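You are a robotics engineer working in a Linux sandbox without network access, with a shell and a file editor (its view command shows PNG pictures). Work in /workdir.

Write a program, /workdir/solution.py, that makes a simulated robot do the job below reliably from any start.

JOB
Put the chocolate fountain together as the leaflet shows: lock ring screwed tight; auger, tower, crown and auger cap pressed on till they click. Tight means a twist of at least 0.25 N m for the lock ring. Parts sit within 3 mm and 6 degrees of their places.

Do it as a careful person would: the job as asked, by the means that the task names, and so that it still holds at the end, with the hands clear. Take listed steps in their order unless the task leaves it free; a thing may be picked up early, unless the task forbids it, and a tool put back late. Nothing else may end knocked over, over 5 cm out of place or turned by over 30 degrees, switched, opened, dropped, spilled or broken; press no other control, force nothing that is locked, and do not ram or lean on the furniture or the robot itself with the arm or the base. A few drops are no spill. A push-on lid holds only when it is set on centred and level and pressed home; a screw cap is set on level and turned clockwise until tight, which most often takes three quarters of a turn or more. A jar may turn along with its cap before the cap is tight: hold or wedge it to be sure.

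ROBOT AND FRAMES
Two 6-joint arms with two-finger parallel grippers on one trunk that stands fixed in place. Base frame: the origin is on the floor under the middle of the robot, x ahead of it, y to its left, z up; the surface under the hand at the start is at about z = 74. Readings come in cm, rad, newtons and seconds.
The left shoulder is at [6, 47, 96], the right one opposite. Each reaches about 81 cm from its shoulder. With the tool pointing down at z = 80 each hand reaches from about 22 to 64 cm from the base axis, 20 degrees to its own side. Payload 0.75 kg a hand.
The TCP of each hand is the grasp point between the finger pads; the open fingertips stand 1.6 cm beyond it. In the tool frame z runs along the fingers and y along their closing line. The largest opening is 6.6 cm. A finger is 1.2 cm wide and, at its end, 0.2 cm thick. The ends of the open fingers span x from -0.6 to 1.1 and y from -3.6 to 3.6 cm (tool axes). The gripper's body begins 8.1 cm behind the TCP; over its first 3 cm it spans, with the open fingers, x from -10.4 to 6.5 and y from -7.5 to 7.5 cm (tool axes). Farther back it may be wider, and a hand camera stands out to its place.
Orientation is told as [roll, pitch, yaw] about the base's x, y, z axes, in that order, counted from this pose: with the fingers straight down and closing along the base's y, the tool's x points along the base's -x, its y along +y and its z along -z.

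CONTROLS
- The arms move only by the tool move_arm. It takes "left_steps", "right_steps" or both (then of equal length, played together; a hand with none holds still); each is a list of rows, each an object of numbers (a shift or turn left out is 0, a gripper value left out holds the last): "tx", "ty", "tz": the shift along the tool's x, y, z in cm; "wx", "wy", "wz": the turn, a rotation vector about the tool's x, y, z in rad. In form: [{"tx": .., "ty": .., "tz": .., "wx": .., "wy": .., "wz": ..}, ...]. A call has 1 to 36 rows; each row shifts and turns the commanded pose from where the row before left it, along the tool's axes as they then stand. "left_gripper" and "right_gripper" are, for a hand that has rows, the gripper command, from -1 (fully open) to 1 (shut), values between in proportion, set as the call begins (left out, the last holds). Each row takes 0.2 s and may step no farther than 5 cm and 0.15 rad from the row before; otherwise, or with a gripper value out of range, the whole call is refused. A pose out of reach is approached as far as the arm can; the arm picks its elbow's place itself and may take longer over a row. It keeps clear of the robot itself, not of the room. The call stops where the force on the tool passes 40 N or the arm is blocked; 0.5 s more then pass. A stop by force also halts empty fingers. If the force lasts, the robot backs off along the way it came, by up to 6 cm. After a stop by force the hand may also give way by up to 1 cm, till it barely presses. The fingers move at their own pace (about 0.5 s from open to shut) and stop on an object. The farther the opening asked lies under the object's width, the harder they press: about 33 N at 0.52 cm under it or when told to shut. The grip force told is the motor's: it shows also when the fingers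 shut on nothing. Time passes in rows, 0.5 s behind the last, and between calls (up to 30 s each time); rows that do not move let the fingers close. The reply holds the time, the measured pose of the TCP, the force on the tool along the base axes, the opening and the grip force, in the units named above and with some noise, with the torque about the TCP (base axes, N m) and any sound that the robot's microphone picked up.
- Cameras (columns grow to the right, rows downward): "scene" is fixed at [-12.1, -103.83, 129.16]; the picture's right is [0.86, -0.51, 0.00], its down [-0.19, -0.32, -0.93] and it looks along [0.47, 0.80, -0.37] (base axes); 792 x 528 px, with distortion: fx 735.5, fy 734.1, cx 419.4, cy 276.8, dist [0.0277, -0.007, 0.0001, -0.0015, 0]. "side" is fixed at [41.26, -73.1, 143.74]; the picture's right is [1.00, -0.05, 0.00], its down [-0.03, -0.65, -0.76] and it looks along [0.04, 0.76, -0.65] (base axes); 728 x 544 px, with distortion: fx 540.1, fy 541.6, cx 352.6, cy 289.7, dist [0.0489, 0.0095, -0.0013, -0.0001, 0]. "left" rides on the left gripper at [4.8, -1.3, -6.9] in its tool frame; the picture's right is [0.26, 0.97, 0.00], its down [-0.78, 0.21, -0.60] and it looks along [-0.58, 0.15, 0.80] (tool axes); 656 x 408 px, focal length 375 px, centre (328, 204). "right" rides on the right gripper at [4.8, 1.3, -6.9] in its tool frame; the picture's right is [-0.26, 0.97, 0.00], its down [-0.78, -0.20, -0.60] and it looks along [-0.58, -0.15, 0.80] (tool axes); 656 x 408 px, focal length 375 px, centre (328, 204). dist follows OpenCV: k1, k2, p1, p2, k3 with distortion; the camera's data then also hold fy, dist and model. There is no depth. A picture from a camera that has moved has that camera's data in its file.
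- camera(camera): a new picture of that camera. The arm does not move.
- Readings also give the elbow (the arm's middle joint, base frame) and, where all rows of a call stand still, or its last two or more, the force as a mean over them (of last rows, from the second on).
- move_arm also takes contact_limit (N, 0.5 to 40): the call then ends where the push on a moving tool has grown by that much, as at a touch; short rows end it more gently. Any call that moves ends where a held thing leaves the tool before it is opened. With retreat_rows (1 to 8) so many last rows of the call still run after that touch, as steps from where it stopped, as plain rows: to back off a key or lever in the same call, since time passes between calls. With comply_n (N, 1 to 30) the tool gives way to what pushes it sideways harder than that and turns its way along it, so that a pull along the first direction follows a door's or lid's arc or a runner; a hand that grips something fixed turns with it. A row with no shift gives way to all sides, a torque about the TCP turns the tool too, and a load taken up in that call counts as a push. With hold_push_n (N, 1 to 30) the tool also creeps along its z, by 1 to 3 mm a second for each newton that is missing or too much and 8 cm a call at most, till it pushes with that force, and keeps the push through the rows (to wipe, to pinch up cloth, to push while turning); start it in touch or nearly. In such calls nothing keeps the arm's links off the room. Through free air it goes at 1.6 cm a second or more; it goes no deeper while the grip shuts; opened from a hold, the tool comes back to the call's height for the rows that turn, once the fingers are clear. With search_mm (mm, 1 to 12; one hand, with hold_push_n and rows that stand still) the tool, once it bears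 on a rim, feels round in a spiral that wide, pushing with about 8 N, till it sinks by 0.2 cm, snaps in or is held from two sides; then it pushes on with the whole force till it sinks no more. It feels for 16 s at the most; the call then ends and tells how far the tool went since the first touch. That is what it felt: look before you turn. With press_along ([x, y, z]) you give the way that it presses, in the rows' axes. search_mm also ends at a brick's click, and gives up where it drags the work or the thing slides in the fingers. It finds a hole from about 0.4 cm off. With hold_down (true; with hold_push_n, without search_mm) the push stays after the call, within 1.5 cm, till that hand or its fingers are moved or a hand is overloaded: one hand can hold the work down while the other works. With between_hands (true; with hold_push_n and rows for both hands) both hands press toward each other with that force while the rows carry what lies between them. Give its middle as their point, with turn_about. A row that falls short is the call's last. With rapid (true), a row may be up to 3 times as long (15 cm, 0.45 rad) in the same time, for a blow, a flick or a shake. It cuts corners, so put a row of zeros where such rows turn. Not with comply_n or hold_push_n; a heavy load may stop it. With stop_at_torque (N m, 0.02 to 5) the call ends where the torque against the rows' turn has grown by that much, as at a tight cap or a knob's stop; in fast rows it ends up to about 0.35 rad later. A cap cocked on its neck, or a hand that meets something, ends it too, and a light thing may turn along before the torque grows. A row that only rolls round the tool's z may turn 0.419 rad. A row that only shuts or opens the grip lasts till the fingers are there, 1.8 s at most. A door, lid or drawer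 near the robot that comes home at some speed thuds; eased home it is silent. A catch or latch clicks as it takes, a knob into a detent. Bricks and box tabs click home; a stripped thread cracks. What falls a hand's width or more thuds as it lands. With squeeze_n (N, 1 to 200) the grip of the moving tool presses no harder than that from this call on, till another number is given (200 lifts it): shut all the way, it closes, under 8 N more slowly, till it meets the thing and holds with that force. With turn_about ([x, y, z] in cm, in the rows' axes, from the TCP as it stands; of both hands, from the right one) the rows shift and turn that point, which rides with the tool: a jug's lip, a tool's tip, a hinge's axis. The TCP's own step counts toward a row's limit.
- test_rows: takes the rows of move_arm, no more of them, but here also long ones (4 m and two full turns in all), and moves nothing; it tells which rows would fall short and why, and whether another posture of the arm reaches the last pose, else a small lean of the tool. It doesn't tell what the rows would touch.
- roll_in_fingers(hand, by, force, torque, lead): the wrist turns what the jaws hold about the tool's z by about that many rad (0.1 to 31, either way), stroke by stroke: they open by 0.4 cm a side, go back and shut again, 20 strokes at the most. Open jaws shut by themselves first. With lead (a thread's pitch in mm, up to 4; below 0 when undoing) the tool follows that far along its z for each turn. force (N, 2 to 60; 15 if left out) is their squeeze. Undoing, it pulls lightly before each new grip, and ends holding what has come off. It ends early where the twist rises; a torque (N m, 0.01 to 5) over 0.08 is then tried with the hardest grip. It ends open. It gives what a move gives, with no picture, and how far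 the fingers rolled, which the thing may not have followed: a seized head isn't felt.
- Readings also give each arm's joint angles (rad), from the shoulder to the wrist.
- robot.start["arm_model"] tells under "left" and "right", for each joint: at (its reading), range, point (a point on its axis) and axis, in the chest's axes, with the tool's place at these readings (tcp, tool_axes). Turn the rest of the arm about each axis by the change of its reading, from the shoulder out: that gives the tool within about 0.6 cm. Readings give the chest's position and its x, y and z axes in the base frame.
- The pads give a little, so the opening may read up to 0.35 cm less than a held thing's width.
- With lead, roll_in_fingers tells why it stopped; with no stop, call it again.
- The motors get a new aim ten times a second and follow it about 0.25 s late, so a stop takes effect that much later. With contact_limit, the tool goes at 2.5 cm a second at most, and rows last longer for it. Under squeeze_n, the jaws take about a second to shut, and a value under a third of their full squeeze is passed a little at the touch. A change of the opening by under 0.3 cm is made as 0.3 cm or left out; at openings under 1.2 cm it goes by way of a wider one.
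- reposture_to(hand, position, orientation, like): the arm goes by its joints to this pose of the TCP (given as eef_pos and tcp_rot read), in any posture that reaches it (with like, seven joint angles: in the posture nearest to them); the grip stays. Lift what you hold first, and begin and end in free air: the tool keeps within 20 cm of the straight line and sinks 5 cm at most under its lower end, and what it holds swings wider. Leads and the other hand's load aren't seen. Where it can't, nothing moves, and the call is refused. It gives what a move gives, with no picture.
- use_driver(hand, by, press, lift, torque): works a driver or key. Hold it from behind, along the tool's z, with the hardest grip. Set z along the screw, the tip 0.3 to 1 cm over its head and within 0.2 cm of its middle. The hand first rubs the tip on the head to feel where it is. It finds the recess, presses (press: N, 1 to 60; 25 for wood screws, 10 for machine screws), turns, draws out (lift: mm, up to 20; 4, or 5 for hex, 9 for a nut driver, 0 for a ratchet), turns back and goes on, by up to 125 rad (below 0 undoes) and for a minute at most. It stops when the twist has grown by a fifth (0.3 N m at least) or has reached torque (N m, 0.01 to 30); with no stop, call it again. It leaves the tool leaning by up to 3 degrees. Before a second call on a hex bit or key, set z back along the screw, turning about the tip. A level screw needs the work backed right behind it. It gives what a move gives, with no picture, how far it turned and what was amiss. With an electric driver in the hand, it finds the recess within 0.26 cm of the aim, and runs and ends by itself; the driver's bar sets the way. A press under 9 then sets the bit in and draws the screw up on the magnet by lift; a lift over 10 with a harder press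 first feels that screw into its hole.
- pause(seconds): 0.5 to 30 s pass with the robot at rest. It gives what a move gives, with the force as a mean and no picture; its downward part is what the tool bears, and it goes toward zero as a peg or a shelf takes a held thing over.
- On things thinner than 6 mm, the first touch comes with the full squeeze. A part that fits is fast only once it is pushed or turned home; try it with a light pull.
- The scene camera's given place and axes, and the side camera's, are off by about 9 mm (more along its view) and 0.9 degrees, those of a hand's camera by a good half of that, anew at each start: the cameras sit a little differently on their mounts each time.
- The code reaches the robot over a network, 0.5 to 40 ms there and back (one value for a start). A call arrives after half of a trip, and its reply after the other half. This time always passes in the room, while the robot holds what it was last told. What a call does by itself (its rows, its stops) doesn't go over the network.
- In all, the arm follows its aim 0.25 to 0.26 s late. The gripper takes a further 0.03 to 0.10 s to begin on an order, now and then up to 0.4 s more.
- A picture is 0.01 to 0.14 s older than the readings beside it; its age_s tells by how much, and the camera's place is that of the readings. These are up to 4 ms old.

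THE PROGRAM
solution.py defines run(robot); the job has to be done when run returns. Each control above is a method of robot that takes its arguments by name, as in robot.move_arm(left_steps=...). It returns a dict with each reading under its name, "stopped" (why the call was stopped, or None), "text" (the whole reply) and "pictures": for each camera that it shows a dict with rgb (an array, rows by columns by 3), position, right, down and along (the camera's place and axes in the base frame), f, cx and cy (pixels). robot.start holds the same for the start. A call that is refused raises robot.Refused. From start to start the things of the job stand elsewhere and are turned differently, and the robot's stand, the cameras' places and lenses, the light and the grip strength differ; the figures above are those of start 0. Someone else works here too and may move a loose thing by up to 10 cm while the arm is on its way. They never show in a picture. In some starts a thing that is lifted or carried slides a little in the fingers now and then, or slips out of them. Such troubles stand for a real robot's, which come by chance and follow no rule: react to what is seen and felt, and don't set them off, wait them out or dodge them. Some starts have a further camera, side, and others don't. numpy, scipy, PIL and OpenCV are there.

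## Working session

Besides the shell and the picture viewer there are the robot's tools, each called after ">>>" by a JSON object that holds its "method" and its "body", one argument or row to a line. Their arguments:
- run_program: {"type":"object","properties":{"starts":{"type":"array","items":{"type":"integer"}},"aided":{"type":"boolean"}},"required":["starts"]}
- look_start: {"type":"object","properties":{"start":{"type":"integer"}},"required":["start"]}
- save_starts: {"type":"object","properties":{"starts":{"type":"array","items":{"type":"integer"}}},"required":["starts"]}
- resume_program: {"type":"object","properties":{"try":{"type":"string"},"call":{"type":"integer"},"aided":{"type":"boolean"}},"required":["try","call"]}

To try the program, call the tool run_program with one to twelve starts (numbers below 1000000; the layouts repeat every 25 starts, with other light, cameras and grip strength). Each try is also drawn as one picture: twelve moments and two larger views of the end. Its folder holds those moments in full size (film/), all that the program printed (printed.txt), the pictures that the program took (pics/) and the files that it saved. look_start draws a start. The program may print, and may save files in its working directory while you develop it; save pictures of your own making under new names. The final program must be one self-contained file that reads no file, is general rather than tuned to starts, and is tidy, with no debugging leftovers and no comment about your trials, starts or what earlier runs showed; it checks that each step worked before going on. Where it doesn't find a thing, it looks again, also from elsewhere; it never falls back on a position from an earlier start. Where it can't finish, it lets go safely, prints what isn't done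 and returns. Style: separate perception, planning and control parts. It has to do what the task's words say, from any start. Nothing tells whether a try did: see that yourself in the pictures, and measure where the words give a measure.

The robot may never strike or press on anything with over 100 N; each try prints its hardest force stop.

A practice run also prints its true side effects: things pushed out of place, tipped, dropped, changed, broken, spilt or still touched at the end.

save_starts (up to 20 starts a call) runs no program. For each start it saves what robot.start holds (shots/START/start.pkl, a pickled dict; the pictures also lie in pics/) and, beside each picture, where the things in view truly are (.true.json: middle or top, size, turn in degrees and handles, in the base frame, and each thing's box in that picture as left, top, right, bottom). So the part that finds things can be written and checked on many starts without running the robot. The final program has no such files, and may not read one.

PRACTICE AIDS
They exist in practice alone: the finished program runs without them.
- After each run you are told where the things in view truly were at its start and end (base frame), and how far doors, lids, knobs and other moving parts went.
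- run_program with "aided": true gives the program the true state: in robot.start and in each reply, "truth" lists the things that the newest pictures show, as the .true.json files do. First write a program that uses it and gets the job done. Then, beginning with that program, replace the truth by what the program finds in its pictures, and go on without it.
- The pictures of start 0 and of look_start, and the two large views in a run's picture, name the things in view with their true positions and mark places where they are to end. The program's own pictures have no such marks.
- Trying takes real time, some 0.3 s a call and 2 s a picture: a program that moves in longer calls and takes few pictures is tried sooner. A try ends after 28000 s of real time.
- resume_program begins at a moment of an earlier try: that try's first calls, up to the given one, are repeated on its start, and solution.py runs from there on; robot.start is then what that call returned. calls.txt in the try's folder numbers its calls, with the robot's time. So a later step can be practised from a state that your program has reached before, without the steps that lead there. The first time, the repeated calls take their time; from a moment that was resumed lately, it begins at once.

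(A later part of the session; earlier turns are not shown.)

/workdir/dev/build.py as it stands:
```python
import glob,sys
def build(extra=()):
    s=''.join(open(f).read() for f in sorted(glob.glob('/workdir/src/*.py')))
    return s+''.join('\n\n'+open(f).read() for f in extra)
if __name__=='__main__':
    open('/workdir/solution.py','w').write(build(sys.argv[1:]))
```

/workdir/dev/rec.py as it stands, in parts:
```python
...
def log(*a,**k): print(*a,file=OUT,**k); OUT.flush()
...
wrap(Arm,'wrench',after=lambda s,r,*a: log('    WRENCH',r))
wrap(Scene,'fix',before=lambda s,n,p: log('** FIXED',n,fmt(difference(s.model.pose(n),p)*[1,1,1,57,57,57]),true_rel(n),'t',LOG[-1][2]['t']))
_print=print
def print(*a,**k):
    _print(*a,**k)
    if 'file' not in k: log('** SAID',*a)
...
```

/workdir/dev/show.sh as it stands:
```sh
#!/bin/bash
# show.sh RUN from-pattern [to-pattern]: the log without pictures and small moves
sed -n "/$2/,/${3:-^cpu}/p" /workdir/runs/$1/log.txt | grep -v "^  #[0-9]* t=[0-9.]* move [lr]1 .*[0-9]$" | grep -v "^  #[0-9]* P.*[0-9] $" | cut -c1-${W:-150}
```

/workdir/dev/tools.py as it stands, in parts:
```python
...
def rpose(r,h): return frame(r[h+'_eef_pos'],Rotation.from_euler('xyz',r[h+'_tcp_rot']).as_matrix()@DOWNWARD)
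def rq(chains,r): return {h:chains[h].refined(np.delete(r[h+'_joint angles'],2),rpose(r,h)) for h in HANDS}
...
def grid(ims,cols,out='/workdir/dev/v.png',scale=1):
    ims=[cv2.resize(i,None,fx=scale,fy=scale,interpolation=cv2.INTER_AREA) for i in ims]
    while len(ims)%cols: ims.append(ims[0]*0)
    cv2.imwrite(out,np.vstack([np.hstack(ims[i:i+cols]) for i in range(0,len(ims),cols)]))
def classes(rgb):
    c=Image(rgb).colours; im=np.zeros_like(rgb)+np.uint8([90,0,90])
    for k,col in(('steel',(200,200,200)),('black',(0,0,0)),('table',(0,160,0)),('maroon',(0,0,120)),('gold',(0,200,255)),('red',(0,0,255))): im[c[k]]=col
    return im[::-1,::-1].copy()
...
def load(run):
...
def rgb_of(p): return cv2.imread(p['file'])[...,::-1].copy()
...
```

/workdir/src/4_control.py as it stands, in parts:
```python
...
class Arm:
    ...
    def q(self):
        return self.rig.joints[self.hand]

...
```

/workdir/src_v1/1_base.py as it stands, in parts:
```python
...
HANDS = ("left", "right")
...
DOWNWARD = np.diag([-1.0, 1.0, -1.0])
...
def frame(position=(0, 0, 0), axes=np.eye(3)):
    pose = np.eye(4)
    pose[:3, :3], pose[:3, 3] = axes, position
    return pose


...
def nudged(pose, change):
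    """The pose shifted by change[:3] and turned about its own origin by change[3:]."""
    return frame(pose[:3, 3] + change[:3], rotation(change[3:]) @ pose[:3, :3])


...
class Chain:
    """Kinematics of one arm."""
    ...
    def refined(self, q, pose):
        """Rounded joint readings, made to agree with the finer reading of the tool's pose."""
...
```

>>> {"method": "run_program", "body": {
  "starts": [1,2,3,4],
  "aided": true
}}

```text
start 1: the program ran to its end; ended at 75 s after 71 calls; force stops 0; side effects: none; picture: runs/021_start1/film.png
truly, at the start (base frame, cm): fountain base middle [34.7, 3.9, 79.0], turned -29.0 degrees; fountain basin middle [36.3, 26.0, 76.0], turned 172.0 degrees; sealing ring middle [62.3, 9.8, 74.4], turned 117.0 degrees; large tier middle [33.8, -17.9, 75.8], turned 97.0 degrees; medium tier middle [58.3, -13.4, 75.5], turned 66.0 degrees; small tier middle [39.9, -36.0, 75.3], turned 72.0 degrees; lock ring middle [72.8, 30.7, 74.7], turned 33.0 degrees; auger middle [51.5, 33.3, 82.8], turned 93.0 degrees; fountain tower middle [49.5, -22.1, 76.2], turned 157.0 degrees; fountain crown middle [51.6, 1.3, 75.3], turned -87.0 degrees; auger cap middle [59.9, 42.9, 74.9], turned -64.0 degrees; auger block middle [51.5, 33.3, 74.9], turned -87.0 degrees
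truly, at the end (base frame, cm): fountain base middle [34.7, 3.9, 79.0], turned -28.0 degrees; fountain basin middle [34.7, 4.0, 82.2], turned 158.0 degrees; sealing ring middle [62.3, 9.8, 74.4], turned 117.0 degrees; large tier middle [33.8, -17.9, 75.8], turned 97.0 degrees; medium tier middle [58.3, -13.4, 75.5], turned 66.0 degrees; small tier middle [39.9, -36.0, 75.3], turned 72.0 degrees; lock ring middle [72.8, 30.7, 74.7], turned 33.0 degrees; auger middle [51.5, 33.3, 82.8], turned 93.0 degrees; fountain tower middle [49.5, -22.1, 76.2], turned 157.0 degrees; fountain crown middle [51.6, 1.3, 75.3], turned -87.0 degrees; auger cap middle [59.9, 42.9, 74.9], turned -64.0 degrees; basket slat middle [43.5, -45.7, 76.4], turned 0.0 degrees; basket slat middle [43.5, -48.9, 76.4], turned 0.0 degrees; slat block middle [43.5, -50.5, 74.9], turned -90.0 degrees; basket slat middle [43.5, -52.1, 76.4], turned 0.0 degrees; basket slat middle [43.5, -55.3, 76.4], turned 0.0 degrees
                                                                      ~~~~~~~~~~^^^^^
KeyError: 't'

start 2: the program ran to its end; ended at 78 s after 77 calls; force stops 0; side effects: none; picture: runs/021_start2/film.png
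truly, at the start (base frame, cm): fountain base middle [50.9, 5.9, 79.0], turned -73.0 degrees; fountain basin middle [35.6, 42.9, 76.0], turned 106.0 degrees; sealing ring middle [61.5, 29.4, 74.4], turned 16.0 degrees; large tier middle [32.0, -18.6, 75.8], turned -5.0 degrees; medium tier middle [49.9, -22.0, 75.5], turned 55.0 degrees; small tier middle [33.7, -32.8, 75.3], turned -150.0 degrees; lock ring middle [51.9, 30.4, 74.7], turned 143.0 degrees; auger middle [51.2, 41.9, 82.8], turned 85.0 degrees; fountain tower middle [64.9, -39.4, 76.2], turned 144.0 degrees; fountain crown middle [34.0, 5.7, 75.3], turned 24.0 degrees; auger cap middle [48.4, 20.0, 74.9], turned 36.0 degrees; auger block middle [51.2, 41.9, 74.9], turned -95.0 degrees
truly, at the end (base frame, cm): fountain base middle [50.9, 5.9, 79.0], turned -73.0 degrees; fountain basin middle [51.0, 5.9, 82.2], turned 54.0 degrees; sealing ring middle [61.5, 29.4, 74.4], turned 16.0 degrees; large tier middle [32.0, -18.6, 75.8], turned -5.0 degrees; medium tier middle [49.9, -22.0, 75.5], turned 55.0 degrees; small tier middle [33.7, -32.8, 75.3], turned -150.0 degrees; lock ring middle [51.9, 30.4, 74.7], turned 143.0 degrees; auger middle [51.2, 41.9, 82.8], turned 85.0 degrees; fountain tower middle [64.9, -39.4, 76.2], turned 144.0 degrees; fountain crown middle [34.0, 5.7, 75.3], turned 24.0 degrees; basket slat middle [43.5, -45.7, 76.4], turned 0.0 degrees; fountain leaflet middle [78.5, 7.2, 87.3], turned -97.0 degrees; basket slat middle [43.5, -48.9, 76.4], turned 0.0 degrees; slat block middle [43.5, -50.5, 74.9], turned -90.0 degrees; basket slat middle [43.5, -52.1, 76.4], turned 0.0 degrees; auger block middle [51.2, 41.9, 74.9], turned -95.0 degrees
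                                                                      ~~~~~~~~~~^^^^^
KeyError: 't'

start 3: the program ran to its end; ended at 77 s after 77 calls; force stops 0; side effects: none; picture: runs/021_start3/film.png
truly, at the start (base frame, cm): fountain base middle [46.3, 9.4, 79.0], turned -84.0 degrees; fountain basin middle [38.5, 28.0, 76.0], turned 90.0 degrees; sealing ring middle [59.3, 38.1, 74.4], turned -131.0 degrees; large tier middle [37.8, -15.6, 75.8], turned 70.0 degrees; medium tier middle [55.7, -8.1, 75.5], turned 0.0 degrees; small tier middle [36.9, -30.9, 75.3], turned -16.0 degrees; lock ring middle [59.0, 24.4, 74.7], turned 101.0 degrees; auger middle [39.4, 45.1, 82.8], turned 72.0 degrees; fountain tower middle [50.5, -30.5, 76.2], turned -176.0 degrees; fountain crown middle [72.3, -21.2, 75.3], turned 43.0 degrees; auger cap middle [48.1, 50.3, 74.9], turned 69.0 degrees; auger block middle [39.4, 45.1, 74.9], turned -108.0 degrees
truly, at the end (base frame, cm): fountain base middle [46.3, 9.4, 79.0], turned -84.0 degrees; fountain basin middle [46.4, 9.3, 82.2], turned 79.0 degrees; sealing ring middle [59.3, 38.1, 74.4], turned -131.0 degrees; large tier middle [37.8, -15.6, 75.8], turned 70.0 degrees; medium tier middle [55.7, -8.1, 75.5], turned 0.0 degrees; small tier middle [36.9, -30.9, 75.3], turned -16.0 degrees; lock ring middle [59.0, 24.4, 74.7], turned 101.0 degrees; auger middle [39.4, 45.1, 82.8], turned 72.0 degrees; fountain tower middle [50.5, -30.5, 76.2], turned -176.0 degrees; fountain crown middle [72.3, -21.2, 75.3], turned 43.0 degrees; auger cap middle [48.1, 50.3, 74.9], turned 69.0 degrees; fountain leaflet middle [78.6, 11.5, 87.3], turned -94.0 degrees; basket slat middle [43.5,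 -45.7, 76.4], turned 0.0 degrees; basket slat middle [43.5, -48.9, 76.4], turned 0.0 degrees; auger block middle [39.4, 45.1, 74.9], turned -108.0 degrees; slat block middle [43.5, -50.5, 74.9], turned -90.0 degrees
                                                                      ~~~~~~~~~~^^^^^
KeyError: 't'

start 4: the program ran to its end; ended at 86 s after 80 calls; force stops 0; side effects: none; picture: runs/021_start4/film.png
truly, at the start (base frame, cm): fountain base middle [38.0, 5.5, 79.0], turned -49.0 degrees; fountain basin middle [36.9, 29.4, 76.0], turned 87.0 degrees; sealing ring middle [69.3, 25.7, 74.4], turned 39.0 degrees; large tier middle [36.4, -14.0, 75.8], turned 88.0 degrees; medium tier middle [59.8, -7.2, 75.5], turned 95.0 degrees; small tier middle [48.5, -27.4, 75.3], turned 11.0 degrees; lock ring middle [63.0, 7.7, 74.7], turned 53.0 degrees; auger middle [55.4, 42.5, 82.8], turned 70.0 degrees; fountain tower middle [62.1, -32.7, 76.2], turned -73.0 degrees; fountain crown middle [35.0, -26.8, 75.3], turned 60.0 degrees; auger cap middle [53.0, 24.3, 74.9], turned 31.0 degrees; basket slat middle [43.5, -45.7, 76.4], turned 0.0 degrees
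truly, at the end (base frame, cm): fountain base middle [38.0, 5.5, 79.0], turned -49.0 degrees; fountain basin middle [38.0, 5.5, 82.2], turned 63.0 degrees; sealing ring middle [69.3, 25.7, 74.4], turned 39.0 degrees; large tier middle [36.4, -14.0, 75.8], turned 88.0 degrees; medium tier middle [59.8, -7.2, 75.5], turned 95.0 degrees; small tier middle [48.5, -27.4, 75.3], turned 11.0 degrees; lock ring middle [63.0, 7.7, 74.7], turned 53.0 degrees; auger middle [55.4, 42.5, 82.8], turned 70.0 degrees; fountain tower middle [62.1, -32.7, 76.2], turned -73.0 degrees; fountain crown middle [35.0, -26.8, 75.3], turned 60.0 degrees; auger cap middle [53.0, 24.3, 74.9], turned 31.0 degrees; auger block middle [55.4, 42.5, 74.9], turned -110.0 degrees; fountain leaflet middle [79.2, -0.7, 87.3], turned -92.0 degrees
                                                                      ~~~~~~~~~~^^^^^
KeyError: 't'
```

```bash
cd /workdir; sed -i "s/LOG\[-1\]\[2\]\['t'\]/NOW.get('t')/; s/^            else:$/            else:\n                NOW['t']=r['t']/" dev/rec.py; cd dev; python build.py rec.py; ./show.sh 021_start1 "== take" | cut -c1-130 | head -50
```

```text
== take basin
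  #36 t=53.6 repo l0 (29.82 21.74 84.10) F(1 0 2) T-0.12 w 2.24 0.1
  #38 t=54.9 move l3 (30.50 21.23 80.95) F(-1 3 1) T-0.02 w 2.24 0.0
  #40 t=56.1 move l3 (30.68 20.92 78.43) F(-4 5 2) T-0.03 w 2.24 0.1
    settled True (-0.06 -0.02 -0.09) (-0.2 0.1) q (46 19 124 1 29 6)
    took left tilt 10 cost 0.0
== bring basin
  #43 t=58.8 move l5 (30.43 20.66 82.92) F(1 -1 -6) T0.04 w 0.11 32.8
  #45 t=60.5 repo l0 (27.45 0.15 97.87) F(-1 3 -4) T-0.02 w 0.11 33.2
  #46 t=61.8 repo l0 (27.75 0.54 90.86) F(-5 9 -3) T0.06 w 0.11 33.0
== watch right 1.534583692699006
  #47 t=63.9 repo r0 (43.57 -10.98 93.28) F(-6 -4 -1) T0.01 w 6.61 0.0
    > basin mid(-0.08 0.18 12.50) foot(-0.10 0.19) lean(0.3 -0.3) TRUE(-0.1 0.1 12.5) tilt 0 yaw 158.0 baseyaw -29.0
  #50 t=65.1 move l2 (27.81 0.52 89.23) F(0 -2 1) T0.04 w 0.11 33.3
    > basin mid(-0.07 0.10 10.88) foot(-0.08 0.11) lean(0.3 -0.3) TRUE(0.0 0.1 10.9) tilt 1 yaw 158.0 baseyaw -29.0
== thread basin base 8.72 0.12
== watch right -0.032716429864382945
  #53 t=67.3 repo r0 (35.13 -14.84 89.48) F(4 3 -3) T0.04 w 6.61 0.0
    > basin mid(-0.06 0.08 10.86) foot(-0.07 0.09) lean(0.3 -0.2) TRUE(0.0 0.1 10.9) tilt 1 yaw 158.0 baseyaw -29.0
    settled True (0.10 -0.06 -0.00) (-0.1 -0.3) q (64 31 78 1 64 6)
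  #56 t=68.7 move l3 (27.88 0.42 87.36) F(0 -2 0) T0.00 w 0.11 32.9
    > basin mid(-0.01 -0.01 8.96) foot(-0.02 -0.00) lean(0.3 -0.2) TRUE(0.0 0.0 9.0) tilt 0 yaw 158.0 baseyaw -29.0
    settled True (0.02 0.01 0.11) (-0.1 -0.3) q (64 32 79 1 62 6)
    > basin mid(-0.01 -0.01 8.96) foot(-0.02 -0.01) lean(0.3 -0.2) TRUE(0.0 0.0 9.0) tilt 0 yaw 158.0 baseyaw -29.0
    settled True (0.02 0.01 0.11) (-0.1 -0.3) q (64 32 79 1 62 6)
  #62 t=70.7 move l4 (27.98 0.54 86.30) F(1 -1 1) T-0.06 w 0.11 32.9
    > basin mid(0.09 0.08 7.96) foot(0.09 0.07) lean(-0.1 0.1) TRUE(0.1 0.1 8.0) tilt 0 yaw 158.0 baseyaw -28.0
== set_down basin
  #65 t=72.3 move l4 (27.96 0.57 84.52) F(-1 1 3) T-0.13 w 0.11 33.5
    > basin mid(0.02 0.10 6.19) foot(0.02 0.09) lean(-0.0 0.1) TRUE(0.0 0.1 6.2) tilt 0 yaw 158.0 baseyaw -28.0
== let_go basin base
  #69 t=75.0 move l5 (27.51 1.48 90.06) F(1 0 -3) T-0.04 w 2.32 0.0
    > basin mid(0.04 0.08 6.19) foot(0.04 0.07) lean(-0.1 0.1) TRUE(0.0 0.1 6.2) tilt 0 yaw 158.0 baseyaw -28.0
Traceback (most recent call last):
  File "solution.py", line 2055, in run
    try: main(Recorder(robot))
  File "solution.py", line 1991, in run
    Job(robot).run()
  File "solution.py", line 1983, in run
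    if not self.accomplish(step):
  File "solution.py", line 1965, in accomplish
    self.mount(step)
  File "solution.py", line 1941, in mount
    scene.fix(name, self.level(name, step.host, step.seat))
  File "solution.py", line 2043, in <lambda>
    wrap(Scene,'fix',before=lambda s,n,p: log('** FIXED',n,fmt(difference(s.model.pose(n),p)*[1,1,1,57,57,57]),true_rel(n),'t',LOG
KeyError: 't'

** SAID                                                                       ~~~~~~~~~~^^^^^
```

>>> {"method": "run_program", "body": {
  "starts": [1,2,3,4],
  "aided": true
}}

```text
start 1: the program ran to its end; ended at 196 s after 204 calls; force stops 0; side effects: none; picture: runs/022_start1/film.png
truly, at the start (base frame, cm): fountain base middle [34.7, 3.9, 79.0], turned -29.0 degrees; fountain basin middle [36.3, 26.0, 76.0], turned 172.0 degrees; sealing ring middle [62.3, 9.8, 74.4], turned 117.0 degrees; large tier middle [33.8, -17.9, 75.8], turned 97.0 degrees; medium tier middle [58.3, -13.4, 75.5], turned 66.0 degrees; small tier middle [39.9, -36.0, 75.3], turned 72.0 degrees; lock ring middle [72.8, 30.7, 74.7], turned 33.0 degrees; auger middle [51.5, 33.3, 82.8], turned 93.0 degrees; fountain tower middle [49.5, -22.1, 76.2], turned 157.0 degrees; fountain crown middle [51.6, 1.3, 75.3], turned -87.0 degrees; auger cap middle [59.9, 42.9, 74.9], turned -64.0 degrees; auger block middle [51.5, 33.3, 74.9], turned -87.0 degrees
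truly, at the end (base frame, cm): fountain base middle [34.7, 3.9, 79.0], turned -29.0 degrees; fountain basin middle [34.7, 4.0, 82.2], turned 158.0 degrees; sealing ring middle [34.7, 3.9, 81.0], turned 93.0 degrees; large tier middle [33.8, -17.9, 75.8], turned 97.0 degrees; medium tier middle [58.3, -13.4, 75.5], turned 66.0 degrees; small tier middle [39.9, -36.0, 75.3], turned 72.0 degrees; lock ring middle [34.7, 3.9, 82.6], turned -162.0 degrees; auger middle [51.5, 33.3, 82.8], turned 93.0 degrees; fountain tower middle [49.5, -22.1, 76.2], turned 157.0 degrees; fountain crown middle [51.6, 1.3, 75.3], turned -87.0 degrees; auger cap middle [59.9, 42.9, 74.9], turned -64.0 degrees; auger block middle [51.5, 33.3, 74.9], turned -87.0 degrees; basket slat middle [43.5, -45.7, 76.4], turned 0.0 degrees; basket slat middle [43.5, -48.9, 76.4], turned 0.0 degrees; fountain leaflet middle [78.7, -0.4, 87.3], turned -87.0 degrees; slat block middle [43.5, -50.5, 74.9], turned -90.0 degrees
sealing ring: the fingers have missed the sealing ring
* stuck * heading * self.band, heading)
               ~~~~^^^^
IndexError: list index out of range

start 2: the program ran to its end; ended at 293 s after 331 calls; force stops 0; side effects: none; picture: runs/022_start2/film.png
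truly, at the start (base frame, cm): fountain base middle [50.9, 5.9, 79.0], turned -73.0 degrees; fountain basin middle [35.6, 42.9, 76.0], turned 106.0 degrees; sealing ring middle [61.5, 29.4, 74.4], turned 16.0 degrees; large tier middle [32.0, -18.6, 75.8], turned -5.0 degrees; medium tier middle [49.9, -22.0, 75.5], turned 55.0 degrees; small tier middle [33.7, -32.8, 75.3], turned -150.0 degrees; lock ring middle [51.9, 30.4, 74.7], turned 143.0 degrees; auger middle [51.2, 41.9, 82.8], turned 85.0 degrees; fountain tower middle [64.9, -39.4, 76.2], turned 144.0 degrees; fountain crown middle [34.0, 5.7, 75.3], turned 24.0 degrees; auger cap middle [48.4, 20.0, 74.9], turned 36.0 degrees; auger block middle [51.2, 41.9, 74.9], turned -95.0 degrees
truly, at the end (base frame, cm): fountain base middle [50.9, 5.9, 79.0], turned -73.0 degrees; fountain basin middle [50.9, 6.0, 82.2], turned 54.0 degrees; sealing ring middle [51.0, 5.8, 82.5], turned -26.0 degrees; large tier middle [32.0, -18.6, 75.8], turned -5.0 degrees; medium tier middle [49.9, -22.0, 75.5], turned 55.0 degrees; small tier middle [33.7, -32.8, 75.3], turned -150.0 degrees; lock ring middle [51.9, 30.4, 74.7], turned 143.0 degrees; auger middle [51.2, 41.9, 82.8], turned 85.0 degrees; fountain tower middle [64.9, -39.4, 76.2], turned 144.0 degrees; fountain crown middle [34.0, 5.7, 75.3], turned 24.0 degrees; auger cap middle [48.4, 20.0, 74.9], turned 36.0 degrees; basket slat middle [43.5, -45.7, 76.4], turned 0.0 degrees; basket slat middle [43.5, -48.9, 76.4], turned 0.0 degrees; basket slat middle [43.5, -52.1, 76.4], turned 0.0 degrees; slat block middle [43.5, -50.5, 74.9], turned -90.0 degrees; basket slat middle [43.5, -55.3, 76.4], turned 0.0 degrees
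sealing ring: the fingers have missed the sealing ring
sealing ring: the sealing ring is not where it was
sealing ring: the sealing ring has slipped out of the fingers
sealing ring: the sealing ring is nowhere to be seen
sealing ring: the sealing ring is nowhere to be seen
sealing ring: the sealing ring is nowhere to be seen
sealing ring: the sealing ring is nowhere to be seen
Not put on: sealing ring, lock ring, auger, tower, large tier, medium tier, small tier, crown, auger cap

start 3: the program ran to its end; ended at 176 s after 183 calls; force stops 0; side effects: none; picture: runs/022_start3/film.png
truly, at the start (base frame, cm): fountain base middle [46.3, 9.4, 79.0], turned -84.0 degrees; fountain basin middle [38.5, 28.0, 76.0], turned 90.0 degrees; sealing ring middle [59.3, 38.1, 74.4], turned -131.0 degrees; large tier middle [37.8, -15.6, 75.8], turned 70.0 degrees; medium tier middle [55.7, -8.1, 75.5], turned 0.0 degrees; small tier middle [36.9, -30.9, 75.3], turned -16.0 degrees; lock ring middle [59.0, 24.4, 74.7], turned 101.0 degrees; auger middle [39.4, 45.1, 82.8], turned 72.0 degrees; fountain tower middle [50.5, -30.5, 76.2], turned -176.0 degrees; fountain crown middle [72.3, -21.2, 75.3], turned 43.0 degrees; auger cap middle [48.1, 50.3, 74.9], turned 69.0 degrees; auger block middle [39.4, 45.1, 74.9], turned -108.0 degrees
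truly, at the end (base frame, cm): fountain base middle [46.3, 9.4, 79.0], turned -84.0 degrees; fountain basin middle [46.4, 9.4, 82.2], turned 79.0 degrees; sealing ring middle [46.3, 9.4, 81.0], turned 178.0 degrees; large tier middle [37.8, -15.6, 75.8], turned 70.0 degrees; medium tier middle [55.7, -8.1, 75.5], turned 0.0 degrees; small tier middle [36.9, -30.9, 75.3], turned -16.0 degrees; lock ring middle [46.3, 9.4, 82.6], turned -76.0 degrees; auger middle [39.4, 45.1, 82.8], turned 72.0 degrees; fountain tower middle [50.5, -30.5, 76.2], turned -176.0 degrees; fountain crown middle [72.3, -21.2, 75.3], turned 43.0 degrees; auger cap middle [48.1, 50.3, 74.9], turned 69.0 degrees; fountain leaflet middle [78.6, 11.5, 87.3], turned -94.0 degrees; auger block middle [39.4, 45.1, 74.9], turned -108.0 degrees; basket slat middle [43.5, -45.7, 76.4], turned 0.0 degrees; basket slat middle [43.5, -48.9, 76.4], turned 0.0 degrees
* stuck * heading * self.band, heading)
               ~~~~^^^^
IndexError: list index out of range

start 4: the program ran to its end; ended at 239 s after 223 calls; force stops 0; side effects: none; picture: runs/022_start4/film.png
truly, at the start (base frame, cm): fountain base middle [38.0, 5.5, 79.0], turned -49.0 degrees; fountain basin middle [36.9, 29.4, 76.0], turned 87.0 degrees; sealing ring middle [69.3, 25.7, 74.4], turned 39.0 degrees; large tier middle [36.4, -14.0, 75.8], turned 88.0 degrees; medium tier middle [59.8, -7.2, 75.5], turned 95.0 degrees; small tier middle [48.5, -27.4, 75.3], turned 11.0 degrees; lock ring middle [63.0, 7.7, 74.7], turned 53.0 degrees; auger middle [55.4, 42.5, 82.8], turned 70.0 degrees; fountain tower middle [62.1, -32.7, 76.2], turned -73.0 degrees; fountain crown middle [35.0, -26.8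, 75.3], turned 60.0 degrees; auger cap middle [53.0, 24.3, 74.9], turned 31.0 degrees; basket slat middle [43.5, -45.7, 76.4], turned 0.0 degrees
truly, at the end (base frame, cm): fountain base middle [38.0, 5.5, 79.0], turned -49.0 degrees; fountain basin middle [38.1, 5.4, 82.2], turned 63.0 degrees; sealing ring middle [38.0, 5.5, 81.0], turned 8.0 degrees; large tier middle [36.4, -14.0, 75.8], turned 88.0 degrees; medium tier middle [59.8, -7.2, 75.5], turned 95.0 degrees; small tier middle [48.5, -27.4, 75.3], turned 11.0 degrees; lock ring middle [38.0, 5.5, 82.6], turned -138.0 degrees; auger middle [55.4, 42.5, 82.8], turned 70.0 degrees; fountain tower middle [62.1, -32.7, 76.2], turned -73.0 degrees; fountain crown middle [35.0, -26.8, 75.3], turned 60.0 degrees; auger cap middle [53.0, 24.3, 74.9], turned 31.0 degrees; basket slat middle [43.5, -45.7, 76.4], turned 0.0 degrees; fountain leaflet middle [79.2, -0.7, 87.3], turned -92.0 degrees; basket slat middle [43.5, -48.9, 76.4], turned 0.0 degrees; auger block middle [55.4, 42.5, 74.9], turned -110.0 degrees; slat block middle [43.5, -50.5, 74.9], turned -90.0 degrees
lock ring: the tower is not where it was
lock ring: the tower is not where it was
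lock ring: the tower is not where it was
* stuck * heading * self.band, heading)
               ~~~~^^^^
IndexError: list index out of range
```

```bash
cd /workdir; cat > dev/sum.sh <<'E'
#!/bin/bash
# sum.sh RUN...: the outline of runs
for r in "$@"; do echo "--- $r"; grep -E "^\*\*|WRENCH|took|== (sweep|find|put_down)|stopped|thud|crack|Error|REFUSED|^cpu" /workdir/runs/$r/log.txt | grep -v "torque" | sed 's/ yaw.*baseyaw/ by/; s/^ *//' | cut -c1-${W:-130}; done
E
chmod +x dev/sum.sh; dev/sum.sh 022_start{1,2,3,4}; dev/show.sh 022_start1 "== screw" | head -40
```

```text
--- 022_start1
took left tilt 10 cost 0.0
** FIXED basin (-0.02 0.08 0.01 -0.13 -0.13 0.00)  TRUE(0.0 0.1 6.2) tilt 0 by -29.0 t 79.3
** SAID sealing ring: the fingers have missed the sealing ring
== find sealing ring
took left tilt 30 cost 4.7
** FIXED sealing ring (0.02 -0.06 0.05 -0.79 -0.64 0.00)  TRUE(0.0 0.0 6.6) tilt 0 by -28.0 t 132.9
took left tilt 35 cost 3.2
took left tilt 0 cost 1.2
IndexError: list index out of range
** SAID * stuck * heading * self.band, heading)
IndexError: list index out of range
cpu 46.280374967
--- 022_start2
took left tilt 10 cost 0.0
== sweep
** FIXED basin (-0.02 0.08 0.02 -0.06 -0.01 0.00)  TRUE(0.0 0.1 6.2) tilt 0 by -73.0 t 91.0
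** SAID sealing ring: the fingers have missed the sealing ring
== find sealing ring
** SAID sealing ring: the sealing ring is not where it was
== find sealing ring
took left tilt 8 cost 0.7
#155 t=145.9 move l1 (51.01 5.43 85.31) F(8 -7 1) T0.06 w 3.83 0.1 stopped in row 1 (left hand): the held thing left the tool; the
** SAID sealing ring: the sealing ring has slipped out of the fingers
== find sealing ring
** SAID sealing ring: the sealing ring is nowhere to be seen
== find sealing ring
** SAID sealing ring: the sealing ring is nowhere to be seen
== find sealing ring
** SAID sealing ring: the sealing ring is nowhere to be seen
== find sealing ring
** SAID sealing ring: the sealing ring is nowhere to be seen
** SAID Not put on: sealing ring, lock ring, auger, tower, large tier, medium tier, small tier, crown, auger cap
cpu 59.376122224
--- 022_start3
took left tilt 0 cost 0.0
** FIXED basin (0.06 -0.06 0.04 -0.18 -0.04 -0.00)  TRUE(0.1 0.0 6.2) tilt 0 by -84.0 t 72.9
took left tilt 0 cost 0.0
== sweep
** FIXED sealing ring (0.06 -0.03 0.00 -0.25 -0.67 0.00)  TRUE(0.0 0.0 6.6) tilt 0 by -84.0 t 117.7
took left tilt 8 cost 0.0
took left tilt 0 cost 1.2
IndexError: list index out of range
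** SAID * stuck * heading * self.band, heading)
IndexError: list index out of range
cpu 44.541589054
--- 022_start4
took left tilt 20 cost 0.0
** FIXED basin (0.06 -0.07 0.03 -0.02 0.05 0.00)  TRUE(0.1 -0.1 6.2) tilt 0 by -49.0 t 85.3
took left tilt 24 cost 2.0
** FIXED sealing ring (0.03 0.06 0.04 -0.87 -0.36 0.00)  TRUE(0.1 0.0 6.6) tilt 0 by -49.0 t 124.7
took left tilt 35 cost 2.1
== sweep
** SAID lock ring: the tower is not where it was
== find tower
** SAID lock ring: the tower is not where it was
== find tower
** SAID lock ring: the tower is not where it was
== find tower
took left tilt 0 cost 1.2
IndexError: list index out of range
** SAID * stuck * heading * self.band, heading)
IndexError: list index out of range
cpu 55.837401039
== screw lock ring
== watch right 0.0
  #196 t=184.4 repo r0 (39.53 -12.76 91.57) F(-6 -4 1) T0.06 w 6.61 0.1
    > lock ring mid(-0.02 -0.01 7.98) foot(-0.02 -0.01) lean(-0.1 0.0) TRUE(0.0 0.0 8.0) tilt 0 yaw 7.0 baseyaw -29.0
  #199 t=185.8 move l2 (35.11 4.72 84.11) F(-2 1 14) T0.00 w 4.86 33.2
  #200 t=193.5 move l24 (34.70 5.21 83.96) F(-5 6 9) T0.04 w 4.86 32.2
  #201 t=194.7 move l3 (34.68 5.21 83.97) F(-3 3 -0) T0.00 w 4.83 31.8
    > lock ring mid(-0.02 -0.01 7.88) foot(-0.02 -0.01) lean(-0.1 0.1) TRUE(0.0 0.0 7.9) tilt 0 yaw -162.0 baseyaw -29.0
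Traceback (most recent call last):
  File "solution.py", line 2056, in run
    try: main(Recorder(robot))
  File "solution.py", line 1991, in run
    Job(robot).run()
  File "solution.py", line 1983, in run
    if not self.accomplish(step):
  File "solution.py", line 1965, in accomplish
    self.mount(step)
  File "solution.py", line 1936, in mount
    self.screw(step)
  File "solution.py", line 1905, in screw
    arm.follow(back[:len(back) // 2 + 2] if seated else back)
  File "solution.py", line 1503, in follow
    self.learn(path[-1] - self.q + 0.15 * stuck * heading * self.band, heading)
IndexError: list index out of range

** SAID * stuck * heading * self.band, heading)
               ~~~~^^^^
IndexError: list index out of range

cpu 46.280374967
```

```bash
cd /workdir; grep -B9 "fingers have missed" runs/022_start1/log.txt | cut -c1-170; grep -B9 "fingers have missed" runs/022_start2/log.txt | cut -c1-170;  grep -B5 "ring is not where" runs/022_start2/log.txt | cut -c1-170; grep -B22 "slipped out" runs/022_start2/log.txt | grep -v " P[0-9]" | cut -c1-150; grep -B3 "tower is not" runs/022_start4/log.txt | cut -c1-200
```

```text
  #82 P37 l sealing ring:0.74/213 
  #83 t=86.7 move l3 (61.19 11.57 77.54) F(-11 6 2) T0.02 w 6.38 0.0
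  #84 P38 l sealing ring:0.78/264 
  #85 t=88.0 move l3 (62.30 10.94 75.58) F(-13 8 4) T-0.02 w 6.38 0.1
  #86 P39 l sealing ring:0.81/317 
  #87 t=88.8 move l1 (62.58 11.04 75.63) F(4 -2 1) T-0.02 w 6.38 0.0
  #88 t=89.5 move l1 (62.56 11.09 75.55) F(6 -2 6) T-0.17 w 6.38 0.1
    settled True (-0.10 -0.10 -0.08) (-0.3 0.7) q (33 64 47 -1 41 9)
  #89 t=90.6 move l1 (62.41 10.86 75.58) F(6 -4 0) T0.01 w 3.72 2.0
** SAID sealing ring: the fingers have missed the sealing ring
  #94 t=98.0 repo l0 (59.96 29.52 82.33) F(3 -1 2) T0.00 w 6.38 0.0
  #95 P39 l sealing ring:0.86/207 
  #96 t=99.4 move l4 (60.73 29.26 78.50) F(-8 3 2) T-0.04 w 6.38 0.0
  #97 P40 l sealing ring:0.89/269 
  #98 t=100.6 move l3 (61.24 29.08 76.14) F(-9 3 2) T-0.06 w 6.38 0.1
  #99 P41 l sealing ring:0.92/322 
  #100 t=101.4 move l1 (61.24 29.07 75.91) F(7 -2 1) T-0.11 w 6.38 0.1
    settled True (0.07 -0.01 0.10) (-0.3 0.3) q (19 50 72 -3 41 4)
  #101 t=102.5 move l1 (61.15 28.77 75.89) F(8 -3 2) T0.04 w 3.71 3.0
** SAID sealing ring: the fingers have missed the sealing ring
== take sealing ring
  #110 t=112.9 repo l0 (58.81 29.94 81.31) F(2 -2 2) T0.06 w 6.41 0.1
  #111 P44 l sealing ring:0.86/216 
  #112 t=114.1 move l3 (60.21 29.47 78.31) F(-8 2 2) T0.05 w 6.41 0.1
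  #113 P45 l sealing ring:0.00/269 NOT ['sealing ring']
** SAID sealing ring: the sealing ring is not where it was
    > sealing ring mid(0.21 0.31 10.53) foot(0.21 0.32) lean(0.4 -0.7) TRUE(0.2 0.3 10.6) tilt 1 yaw -32.0 baseyaw -73.0
  #142 t=137.7 move l1 (51.12 5.78 86.46) F(14 -12 -1) T-0.09 w 3.86 2.1
  #143 t=138.4 move l1 (50.95 5.62 86.90) F(5 -3 -2) T0.01 w 3.86 1.8
    settled True (0.03 -0.12 -0.21) (-0.2 -0.2) q (43 56 37 -1 79 -1)
  #144 t=139.5 move l3 (50.84 5.65 84.92) F(-1 2 2) T-0.10 w 4.23 13.0
    > sealing ring mid(-0.08 0.16 8.75) foot(-0.08 0.16) lean(0.2 -0.8) TRUE(0.0 0.2 8.7) tilt 1 yaw -32.0 baseyaw -73.0
  #148 t=141.2 move l1 (50.89 5.33 85.30) F(4 -5 -3) T-0.08 w 4.41 32.5
  #149 t=141.9 move l1 (50.99 5.52 85.33) F(-1 1 -1) T-0.10 w 4.41 32.7
  #150 t=142.8 move l1 (50.84 5.61 84.83) F(3 -2 -1) T0.00 w 4.41 32.5
  #151 t=143.6 move l1 (50.97 5.45 85.09) F(0 -0 -4) T-0.03 w 4.41 32.2
  #152 t=144.2 move l1 (51.14 5.33 85.66) F(-6 6 -3) T-0.03 w 4.41 32.7
    settled False (-0.33 0.01 -0.41) (-0.1 0.5) q (43 56 39 -1 76 2)
    > sealing ring mid(0.30 -0.24 9.62) foot(0.30 -0.26) lean(0.5 2.1) TRUE(0.3 -0.2 9.6) tilt 1 yaw -30.0 baseyaw -73.0
  #155 t=145.9 move l1 (51.01 5.43 85.31) F(8 -7 1) T0.06 w 3.83 0.1 stopped in row 1 (left hand): the held thing left the tool; the commanded pose is
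    settled False (-0.23 -0.04 -0.19) (0.1 0.4) q (44 56 39 -3 76 2)
  #156 t=147.4 move l5 (51.16 5.22 85.04) F(10 -9 4) T-0.05 w 3.86 0.0
** SAID sealing ring: the sealing ring has slipped out of the fingers
  #178 t=177.8 repo r0 (28.35 -39.11 105.90) F(-1 -0 -3) T0.09 w 6.6 0.0
  #179 t=180.1 repo l0 (38.34 5.34 90.33) F(-7 7 -0) T0.00 w 6.6 0.0
  #180 P80 l base:0.71/90 basin:1.00/271 medium tier:0.94/126 small tier:0.86/85 tower:0.80/44 lock ring:0.93/123 NOT ['tower']
** SAID lock ring: the tower is not where it was
--
  #186 t=189.5 repo r0 (28.44 -39.04 105.83) F(5 1 3) T-0.09 w 6.6 0.2
  #187 t=191.4 repo l0 (38.29 5.47 90.05) F(-7 8 -1) T-0.09 w 6.6 0.0
  #188 P83 l base:0.86/90 basin:1.00/273 medium tier:0.92/122 small tier:0.83/81 tower:0.76/37 lock ring:0.94/139 NOT ['tower']
** SAID lock ring: the tower is not where it was
--
  #196 t=204.6 repo r0 (28.42 -39.09 106.23) F(4 1 1) T-0.11 w 6.6 0.0
  #197 t=206.7 repo l0 (38.27 5.37 90.12) F(-7 8 -1) T-0.08 w 6.6 0.0
  #198 P87 l base:0.72/90 basin:1.00/276 medium tier:0.93/122 small tier:0.82/82 tower:0.78/37 lock ring:0.94/138 NOT ['tower']
** SAID lock ring: the tower is not where it was
```

```bash
cd /workdir/dev; cat pics.py; grep -A16 "== thread sealing" ../runs/022_start3/log.txt | grep -v " P[0-9]" | cut -c1-140; grep -A26 "== thread sealing" ../runs/022_start3/log.txt | tail -10 | grep -v " P[0-9]" | cut -c1-140; python - <<'E'
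from tools import *
L=load('022_start4'); cams=[r for n,k,r in L if n=='camera']
rgb=rgb_of(cams[80]['pictures']['left'])
grid([rgb[::-1,::-1,::-1].copy(),classes(rgb)],2,scale=0.8)
E
```

```text
import cv2,glob,numpy as np,sys,os
run=sys.argv[1]; cols=int(sys.argv[2]); sc=float(sys.argv[3])
f=[x for x in sorted(glob.glob(f'/workdir/runs/{run}/pics/*.png'),key=lambda f:int(os.path.basename(f).split('_')[0])) if not os.path.basename(x).startswith('000')]
ims=[]
for i in sys.argv[4:]:
    im=cv2.resize(cv2.imread(f[int(i)])[::-1,::-1],None,fx=sc,fy=sc,interpolation=cv2.INTER_AREA); cv2.putText(im,i,(5,20),0,.6,(0,255,255),2); ims.append(im)
while len(ims)%cols: ims.append(ims[0]*0)
cv2.imwrite('/workdir/dev/v.png',np.vstack([np.hstack(ims[i:i+cols]) for i in range(0,len(ims),cols)]))
== thread sealing ring base 8.72 0.14
== watch right -0.5047304651592917
  #91 t=95.1 repo r0 (25.81 -2.09 95.68) F(2 7 -1) T-0.02 w 6.59 0.0
  #92 t=97.1 repo r0 (39.22 -1.85 87.68) F(0 2 3) T-0.02 w 6.59 0.1
    > sealing ring mid(-0.08 -0.08 11.34) foot(-0.08 -0.07) lean(0.1 -0.2) TRUE(-0.1 -0.1 11.4) tilt 2 yaw 177.0 baseyaw -84.0
    settled True (-0.01 0.10 0.00) (0.0 -0.2) q (44 48 51 -2 83 -12)
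  #95 t=99.2 move l3 (46.47 9.49 84.63) F(2 -3 1) T0.03 w 4.41 32.3
  #97 t=100.1 move l1 (46.31 9.55 84.54) F(2 -2 -3) T-0.07 w 4.45 32.0
    > sealing ring mid(-0.09 0.19 8.79) foot(-0.09 0.19) lean(0.3 -0.8) TRUE(-0.1 0.2 8.9) tilt 2 yaw 177.0 baseyaw -84.0
  #101 t=101.3 move l1 (46.42 9.26 84.88) F(5 -4 -3) T-0.01 w 4.45 32.2
  #102 t=102.0 move l1 (46.49 9.28 84.88) F(6 -5 -1) T0.02 w 4.45 31.6
  #103 t=102.7 move l1 (46.45 9.33 84.78) F(9 -8 -0) T-0.01 w 4.45 32.1
  #104 t=103.5 move l1 (46.31 9.33 84.78) F(1 -2 -1) T0.04 w 4.45 31.9
  #105 t=104.2 move l1 (46.52 9.32 84.78) F(4 -4 -0) T0.00 w 4.45 31.7
    settled False (-0.13 -0.08 0.04) (-0.4 0.2) q (43 49 54 -2 79 -13)
    > sealing ring mid(0.13 -0.03 9.04) foot(0.13 -0.03) lean(-0.5 -0.2) TRUE(0.1 0.0 9.1) tilt 1 yaw 177.0 baseyaw -84.0
  #108 t=105.2 move l1 (46.36 9.34 84.76) F(-0 -0 -2) T0.03 w 4.45 32.0
    settled True (0.01 0.03 0.05) (-0.2 -0.1) q (43 49 54 -1 79 -12)
  #109 t=106.6 move l4 (46.47 9.27 84.23) F(2 -2 8) T-0.01 w 4.45 31.8
```

View /workdir/dev/v.png

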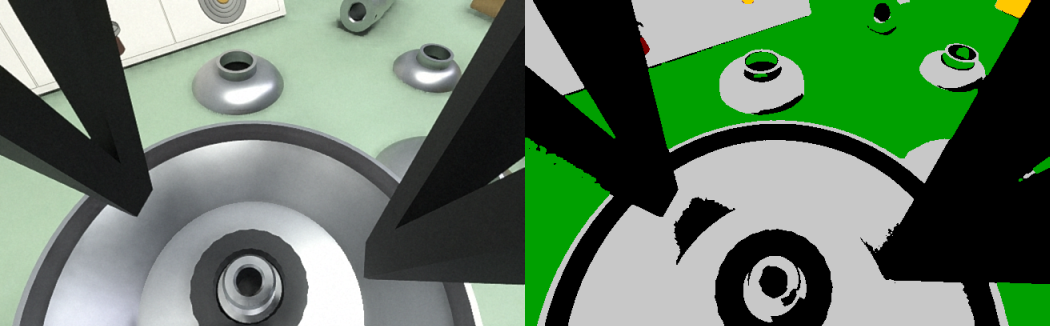

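```bash
cd /workdir/dev; cat > j1.py <<'E'
from tools import *
def moves(run):
    L=pickle.load(open(f'/workdir/runs/{run}/log.pkl','rb')); st=L[0][2]; ch={h:Chain(h,st) for h in HANDS}
    aim={h:rpose(st,h) for h in HANDS}; q=rq(ch,st); out=[]; aq=dict(q)
    for i,(n,kw,r) in enumerate(L[1:],1):
        if isinstance(r,str): continue
        q1=rq(ch,r)
        if n=='reposture_to':
            h=kw['hand']; aim[h]=frame(kw['position'],Rotation.from_euler('xyz',kw['orientation']).as_matrix()@DOWNWARD); rows=0; prev=aq[h]
        elif n=='move_arm':
            h='left' if 'left_steps' in kw else 'right'; rows=len(kw[h+'_steps'])
            for row in kw[h+'_steps']:
                prev=ch[h].refined(ch[h].refined(q1[h],aim[h]),aim[h])
                v=np.array([row.get(k,0) for k in('tx','ty','tz','wx','wy','wz')]); R=aim[h][:3,:3]; aim[h]=nudged(aim[h],np.r_[R@v[:3],R@v[3:]])
        else: continue
        if r['stopped']: aim[h]=rpose(r,h)
        a=ch[h].refined(ch[h].refined(q1[h],aim[h]),aim[h])
        out.append(dict(i=i,h=h,rows=rows,q0=q[h],q=q1[h],a0=aq[h],a=a,last=a-prev,stopped=r['stopped'],F=np.array(r[h+'_contact_force']),z=r[h+'_eef_pos'][2],w=r[h+'_width'],ff=r[h+'_finger_force'],ch=ch[h])); q=q1; aq[h]=a
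    return out
if __name__=='__main__':
    for m in moves(sys.argv[1]):
        if int(sys.argv[2])<=m['i']<=int(sys.argv[3]) and m['h']==sys.argv[4]:
            f=lambda v:' '.join('%5.2f'%x for x in np.degrees(v))
            print(m['i'],m['rows'],'dq',f(m['q']-m['q0']),' e',f(m['a']-m['q']))
E
python j1.py 022_start2 120 156 left; python j1.py 022_start3 80 109 left
```

```text
Traceback (most recent call last):
  File "/workdir/dev/j1.py", line 21, in <module>
    for m in moves(sys.argv[1]):
             ~~~~~^^^^^^^^^^^^^
  File "/workdir/dev/j1.py", line 7, in moves
    q1=rq(ch,r)
  File "/workdir/dev/tools.py", line 16, in rq
    def rq(chains,r): return {h:chains[h].refined(np.delete(r[h+'_joint angles'],2),rpose(r,h)) for h in HANDS}
                                                            ~^^^^^^^^^^^^^^^^^^^
KeyError: 'left_joint angles'
Traceback (most recent call last):
  File "/workdir/dev/j1.py", line 21, in <module>
    for m in moves(sys.argv[1]):
             ~~~~~^^^^^^^^^^^^^
  File "/workdir/dev/j1.py", line 7, in moves
    q1=rq(ch,r)
  File "/workdir/dev/tools.py", line 16, in rq
    def rq(chains,r): return {h:chains[h].refined(np.delete(r[h+'_joint angles'],2),rpose(r,h)) for h in HANDS}
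                                                            ~^^^^^^^^^^^^^^^^^^^
KeyError: 'left_joint angles'
```

```bash
cd /workdir/dev; sed -i "s/if isinstance(r,str): continue/if isinstance(r,str) or n=='camera': continue/" j1.py; python j1.py 022_start2 120 156 left; python j1.py 022_start3 80 109 left
```

```text
120 0 dq -0.05 -2.01 -8.07  0.04 -0.04  0.02  e  0.07 -1.90 -1.17  0.10 -0.02 -0.06
121 0 dq -5.01 18.73 -1.73 -0.79 -13.36 -22.05  e -0.15 -0.59 -0.89  0.11 -0.47 -0.76
123 3 dq -0.00  4.04 -0.47  0.15 -3.70 -0.46  e  0.08 -0.44 -1.22 -0.01 -0.06 -0.46
125 3 dq  0.01  3.01 -0.90  0.06 -2.26 -0.15  e -0.26 -0.12 -1.75 -0.20  0.40  0.02
127 1 dq -0.02  0.02  0.02 -0.36 -0.09  0.08  e  0.03 -0.96 -0.06 -0.16 -0.19 -0.21
128 1 dq  0.01 -0.03  0.04  0.05 -0.03 -0.31  e  0.02 -0.93 -0.10 -0.21 -0.17  0.10
129 5 dq  0.02 -4.21 -1.43  0.42  5.88 -0.77  e -0.01 -2.38 -0.97 -0.09  0.08  0.06
131 0 dq  0.01 -7.55 -13.59 -0.22  0.02  0.10  e -0.01 -1.93 -1.44  0.15 -0.07 -0.02
132 0 dq 30.51 15.14 -17.67  2.17 23.87 -13.25  e -0.47 -0.01 -2.28 -0.22  0.95 -0.37
136 2 dq -0.83  0.29  3.71 -0.17 -3.74 -0.82  e -0.10 -0.22 -0.67 -0.21  0.27 -0.09
142 1 dq -0.05 -0.22  0.86  0.12 -0.87 -0.05  e  0.37 -2.36 -0.26  0.25 -0.23  0.16
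143 1 dq  0.20 -0.76  0.67  0.05 -0.31  0.08  e  0.30 -1.77 -1.80  0.30  0.39  0.03
144 3 dq  0.01  0.58  2.63  0.10 -2.93  0.06  e  0.32 -0.37 -0.44  0.31 -0.22  0.06
148 1 dq  0.04 -0.17 -0.32  0.46 -0.28  1.86  e  0.08 -2.06 -0.89 -0.02 -0.16  0.28
149 1 dq  0.01  0.12 -0.31 -0.65  0.46  1.30  e  0.11 -1.33 -0.90 -0.01  0.11  0.24
150 1 dq -0.02  0.05  0.83  0.18 -0.48  0.06  e  0.14 -1.25 -1.11  0.15  0.44 -0.02
151 1 dq  0.02 -0.14 -0.16  0.03 -0.33  0.01  e  0.11 -2.28 -1.47  0.02  0.03  0.03
152 1 dq -0.02 -0.16 -0.72 -0.02  0.31 -0.03  e  0.14 -1.20 -1.83 -0.09  0.50  0.06
155 1 dq  0.56  0.14  0.39 -1.73 -0.01 -0.09  e -0.00  0.00 -0.00  0.00  0.00 -0.00
156 5 dq  0.14 -0.17  0.96 -0.34 -1.74  0.43  e  0.29  0.01  0.11  0.13 -0.11 -0.04
80 1 dq  0.11  0.18  0.10 -0.02  0.01  0.12  e  0.12 -0.51 -0.56  0.19 -0.04 -0.03
81 5 dq  0.02 -4.12 -1.24  0.04  5.99  0.02  e  0.03 -2.19 -1.02  0.00 -0.06 -0.03
83 0 dq -0.00 -6.78 -14.37 -0.16  0.32  0.02  e  0.04 -2.21 -0.82  0.20 -0.38 -0.03
84 0 dq 34.45  4.91  0.70 -1.05 16.19 -19.28  e -0.28 -0.69 -0.42 -0.20  0.00 -0.26
88 2 dq -0.38  0.98  1.51  0.12 -2.58 -0.32  e -0.28 -0.44 -0.14  0.10 -0.32 -0.36
95 3 dq -0.21  0.90  3.00 -0.20 -4.18 -0.11  e -0.16 -0.58 -0.78  0.17  0.49  0.01
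97 1 dq -0.00  0.06  0.07  0.20  0.33  0.02  e  0.14 -2.37 -0.79  0.24 -0.10 -0.12
101 1 dq  0.02 -0.38  0.04  0.34 -0.64 -0.04  e -0.02 -2.25 -0.76  0.11  0.07 -0.07
102 1 dq -0.01 -0.04  0.08 -0.15 -0.19  0.02  e  0.01 -1.40 -0.80 -0.18  0.49 -0.12
103 1 dq  0.00 -0.01  0.21 -0.03 -0.09  0.01  e -0.00 -1.44 -0.93 -0.00  0.58 -0.11
104 1 dq  0.01 -0.06  0.11  0.25  0.18 -0.04  e -0.02 -1.39 -0.83 -0.07  0.24 -0.07
105 1 dq -0.01  0.19 -0.35 -0.36 -0.09 -0.06  e  0.01 -1.63 -0.37 -0.10 -0.04 -0.05
108 1 dq  0.01 -0.12  0.26  0.25  0.09  0.08  e -0.01 -1.32 -0.98  0.02  0.48 -0.18
109 4 dq -0.01  0.33  0.40 -0.04 -1.09  0.02  e -0.25 -0.27 -0.00  0.25 -0.48 -0.48
```

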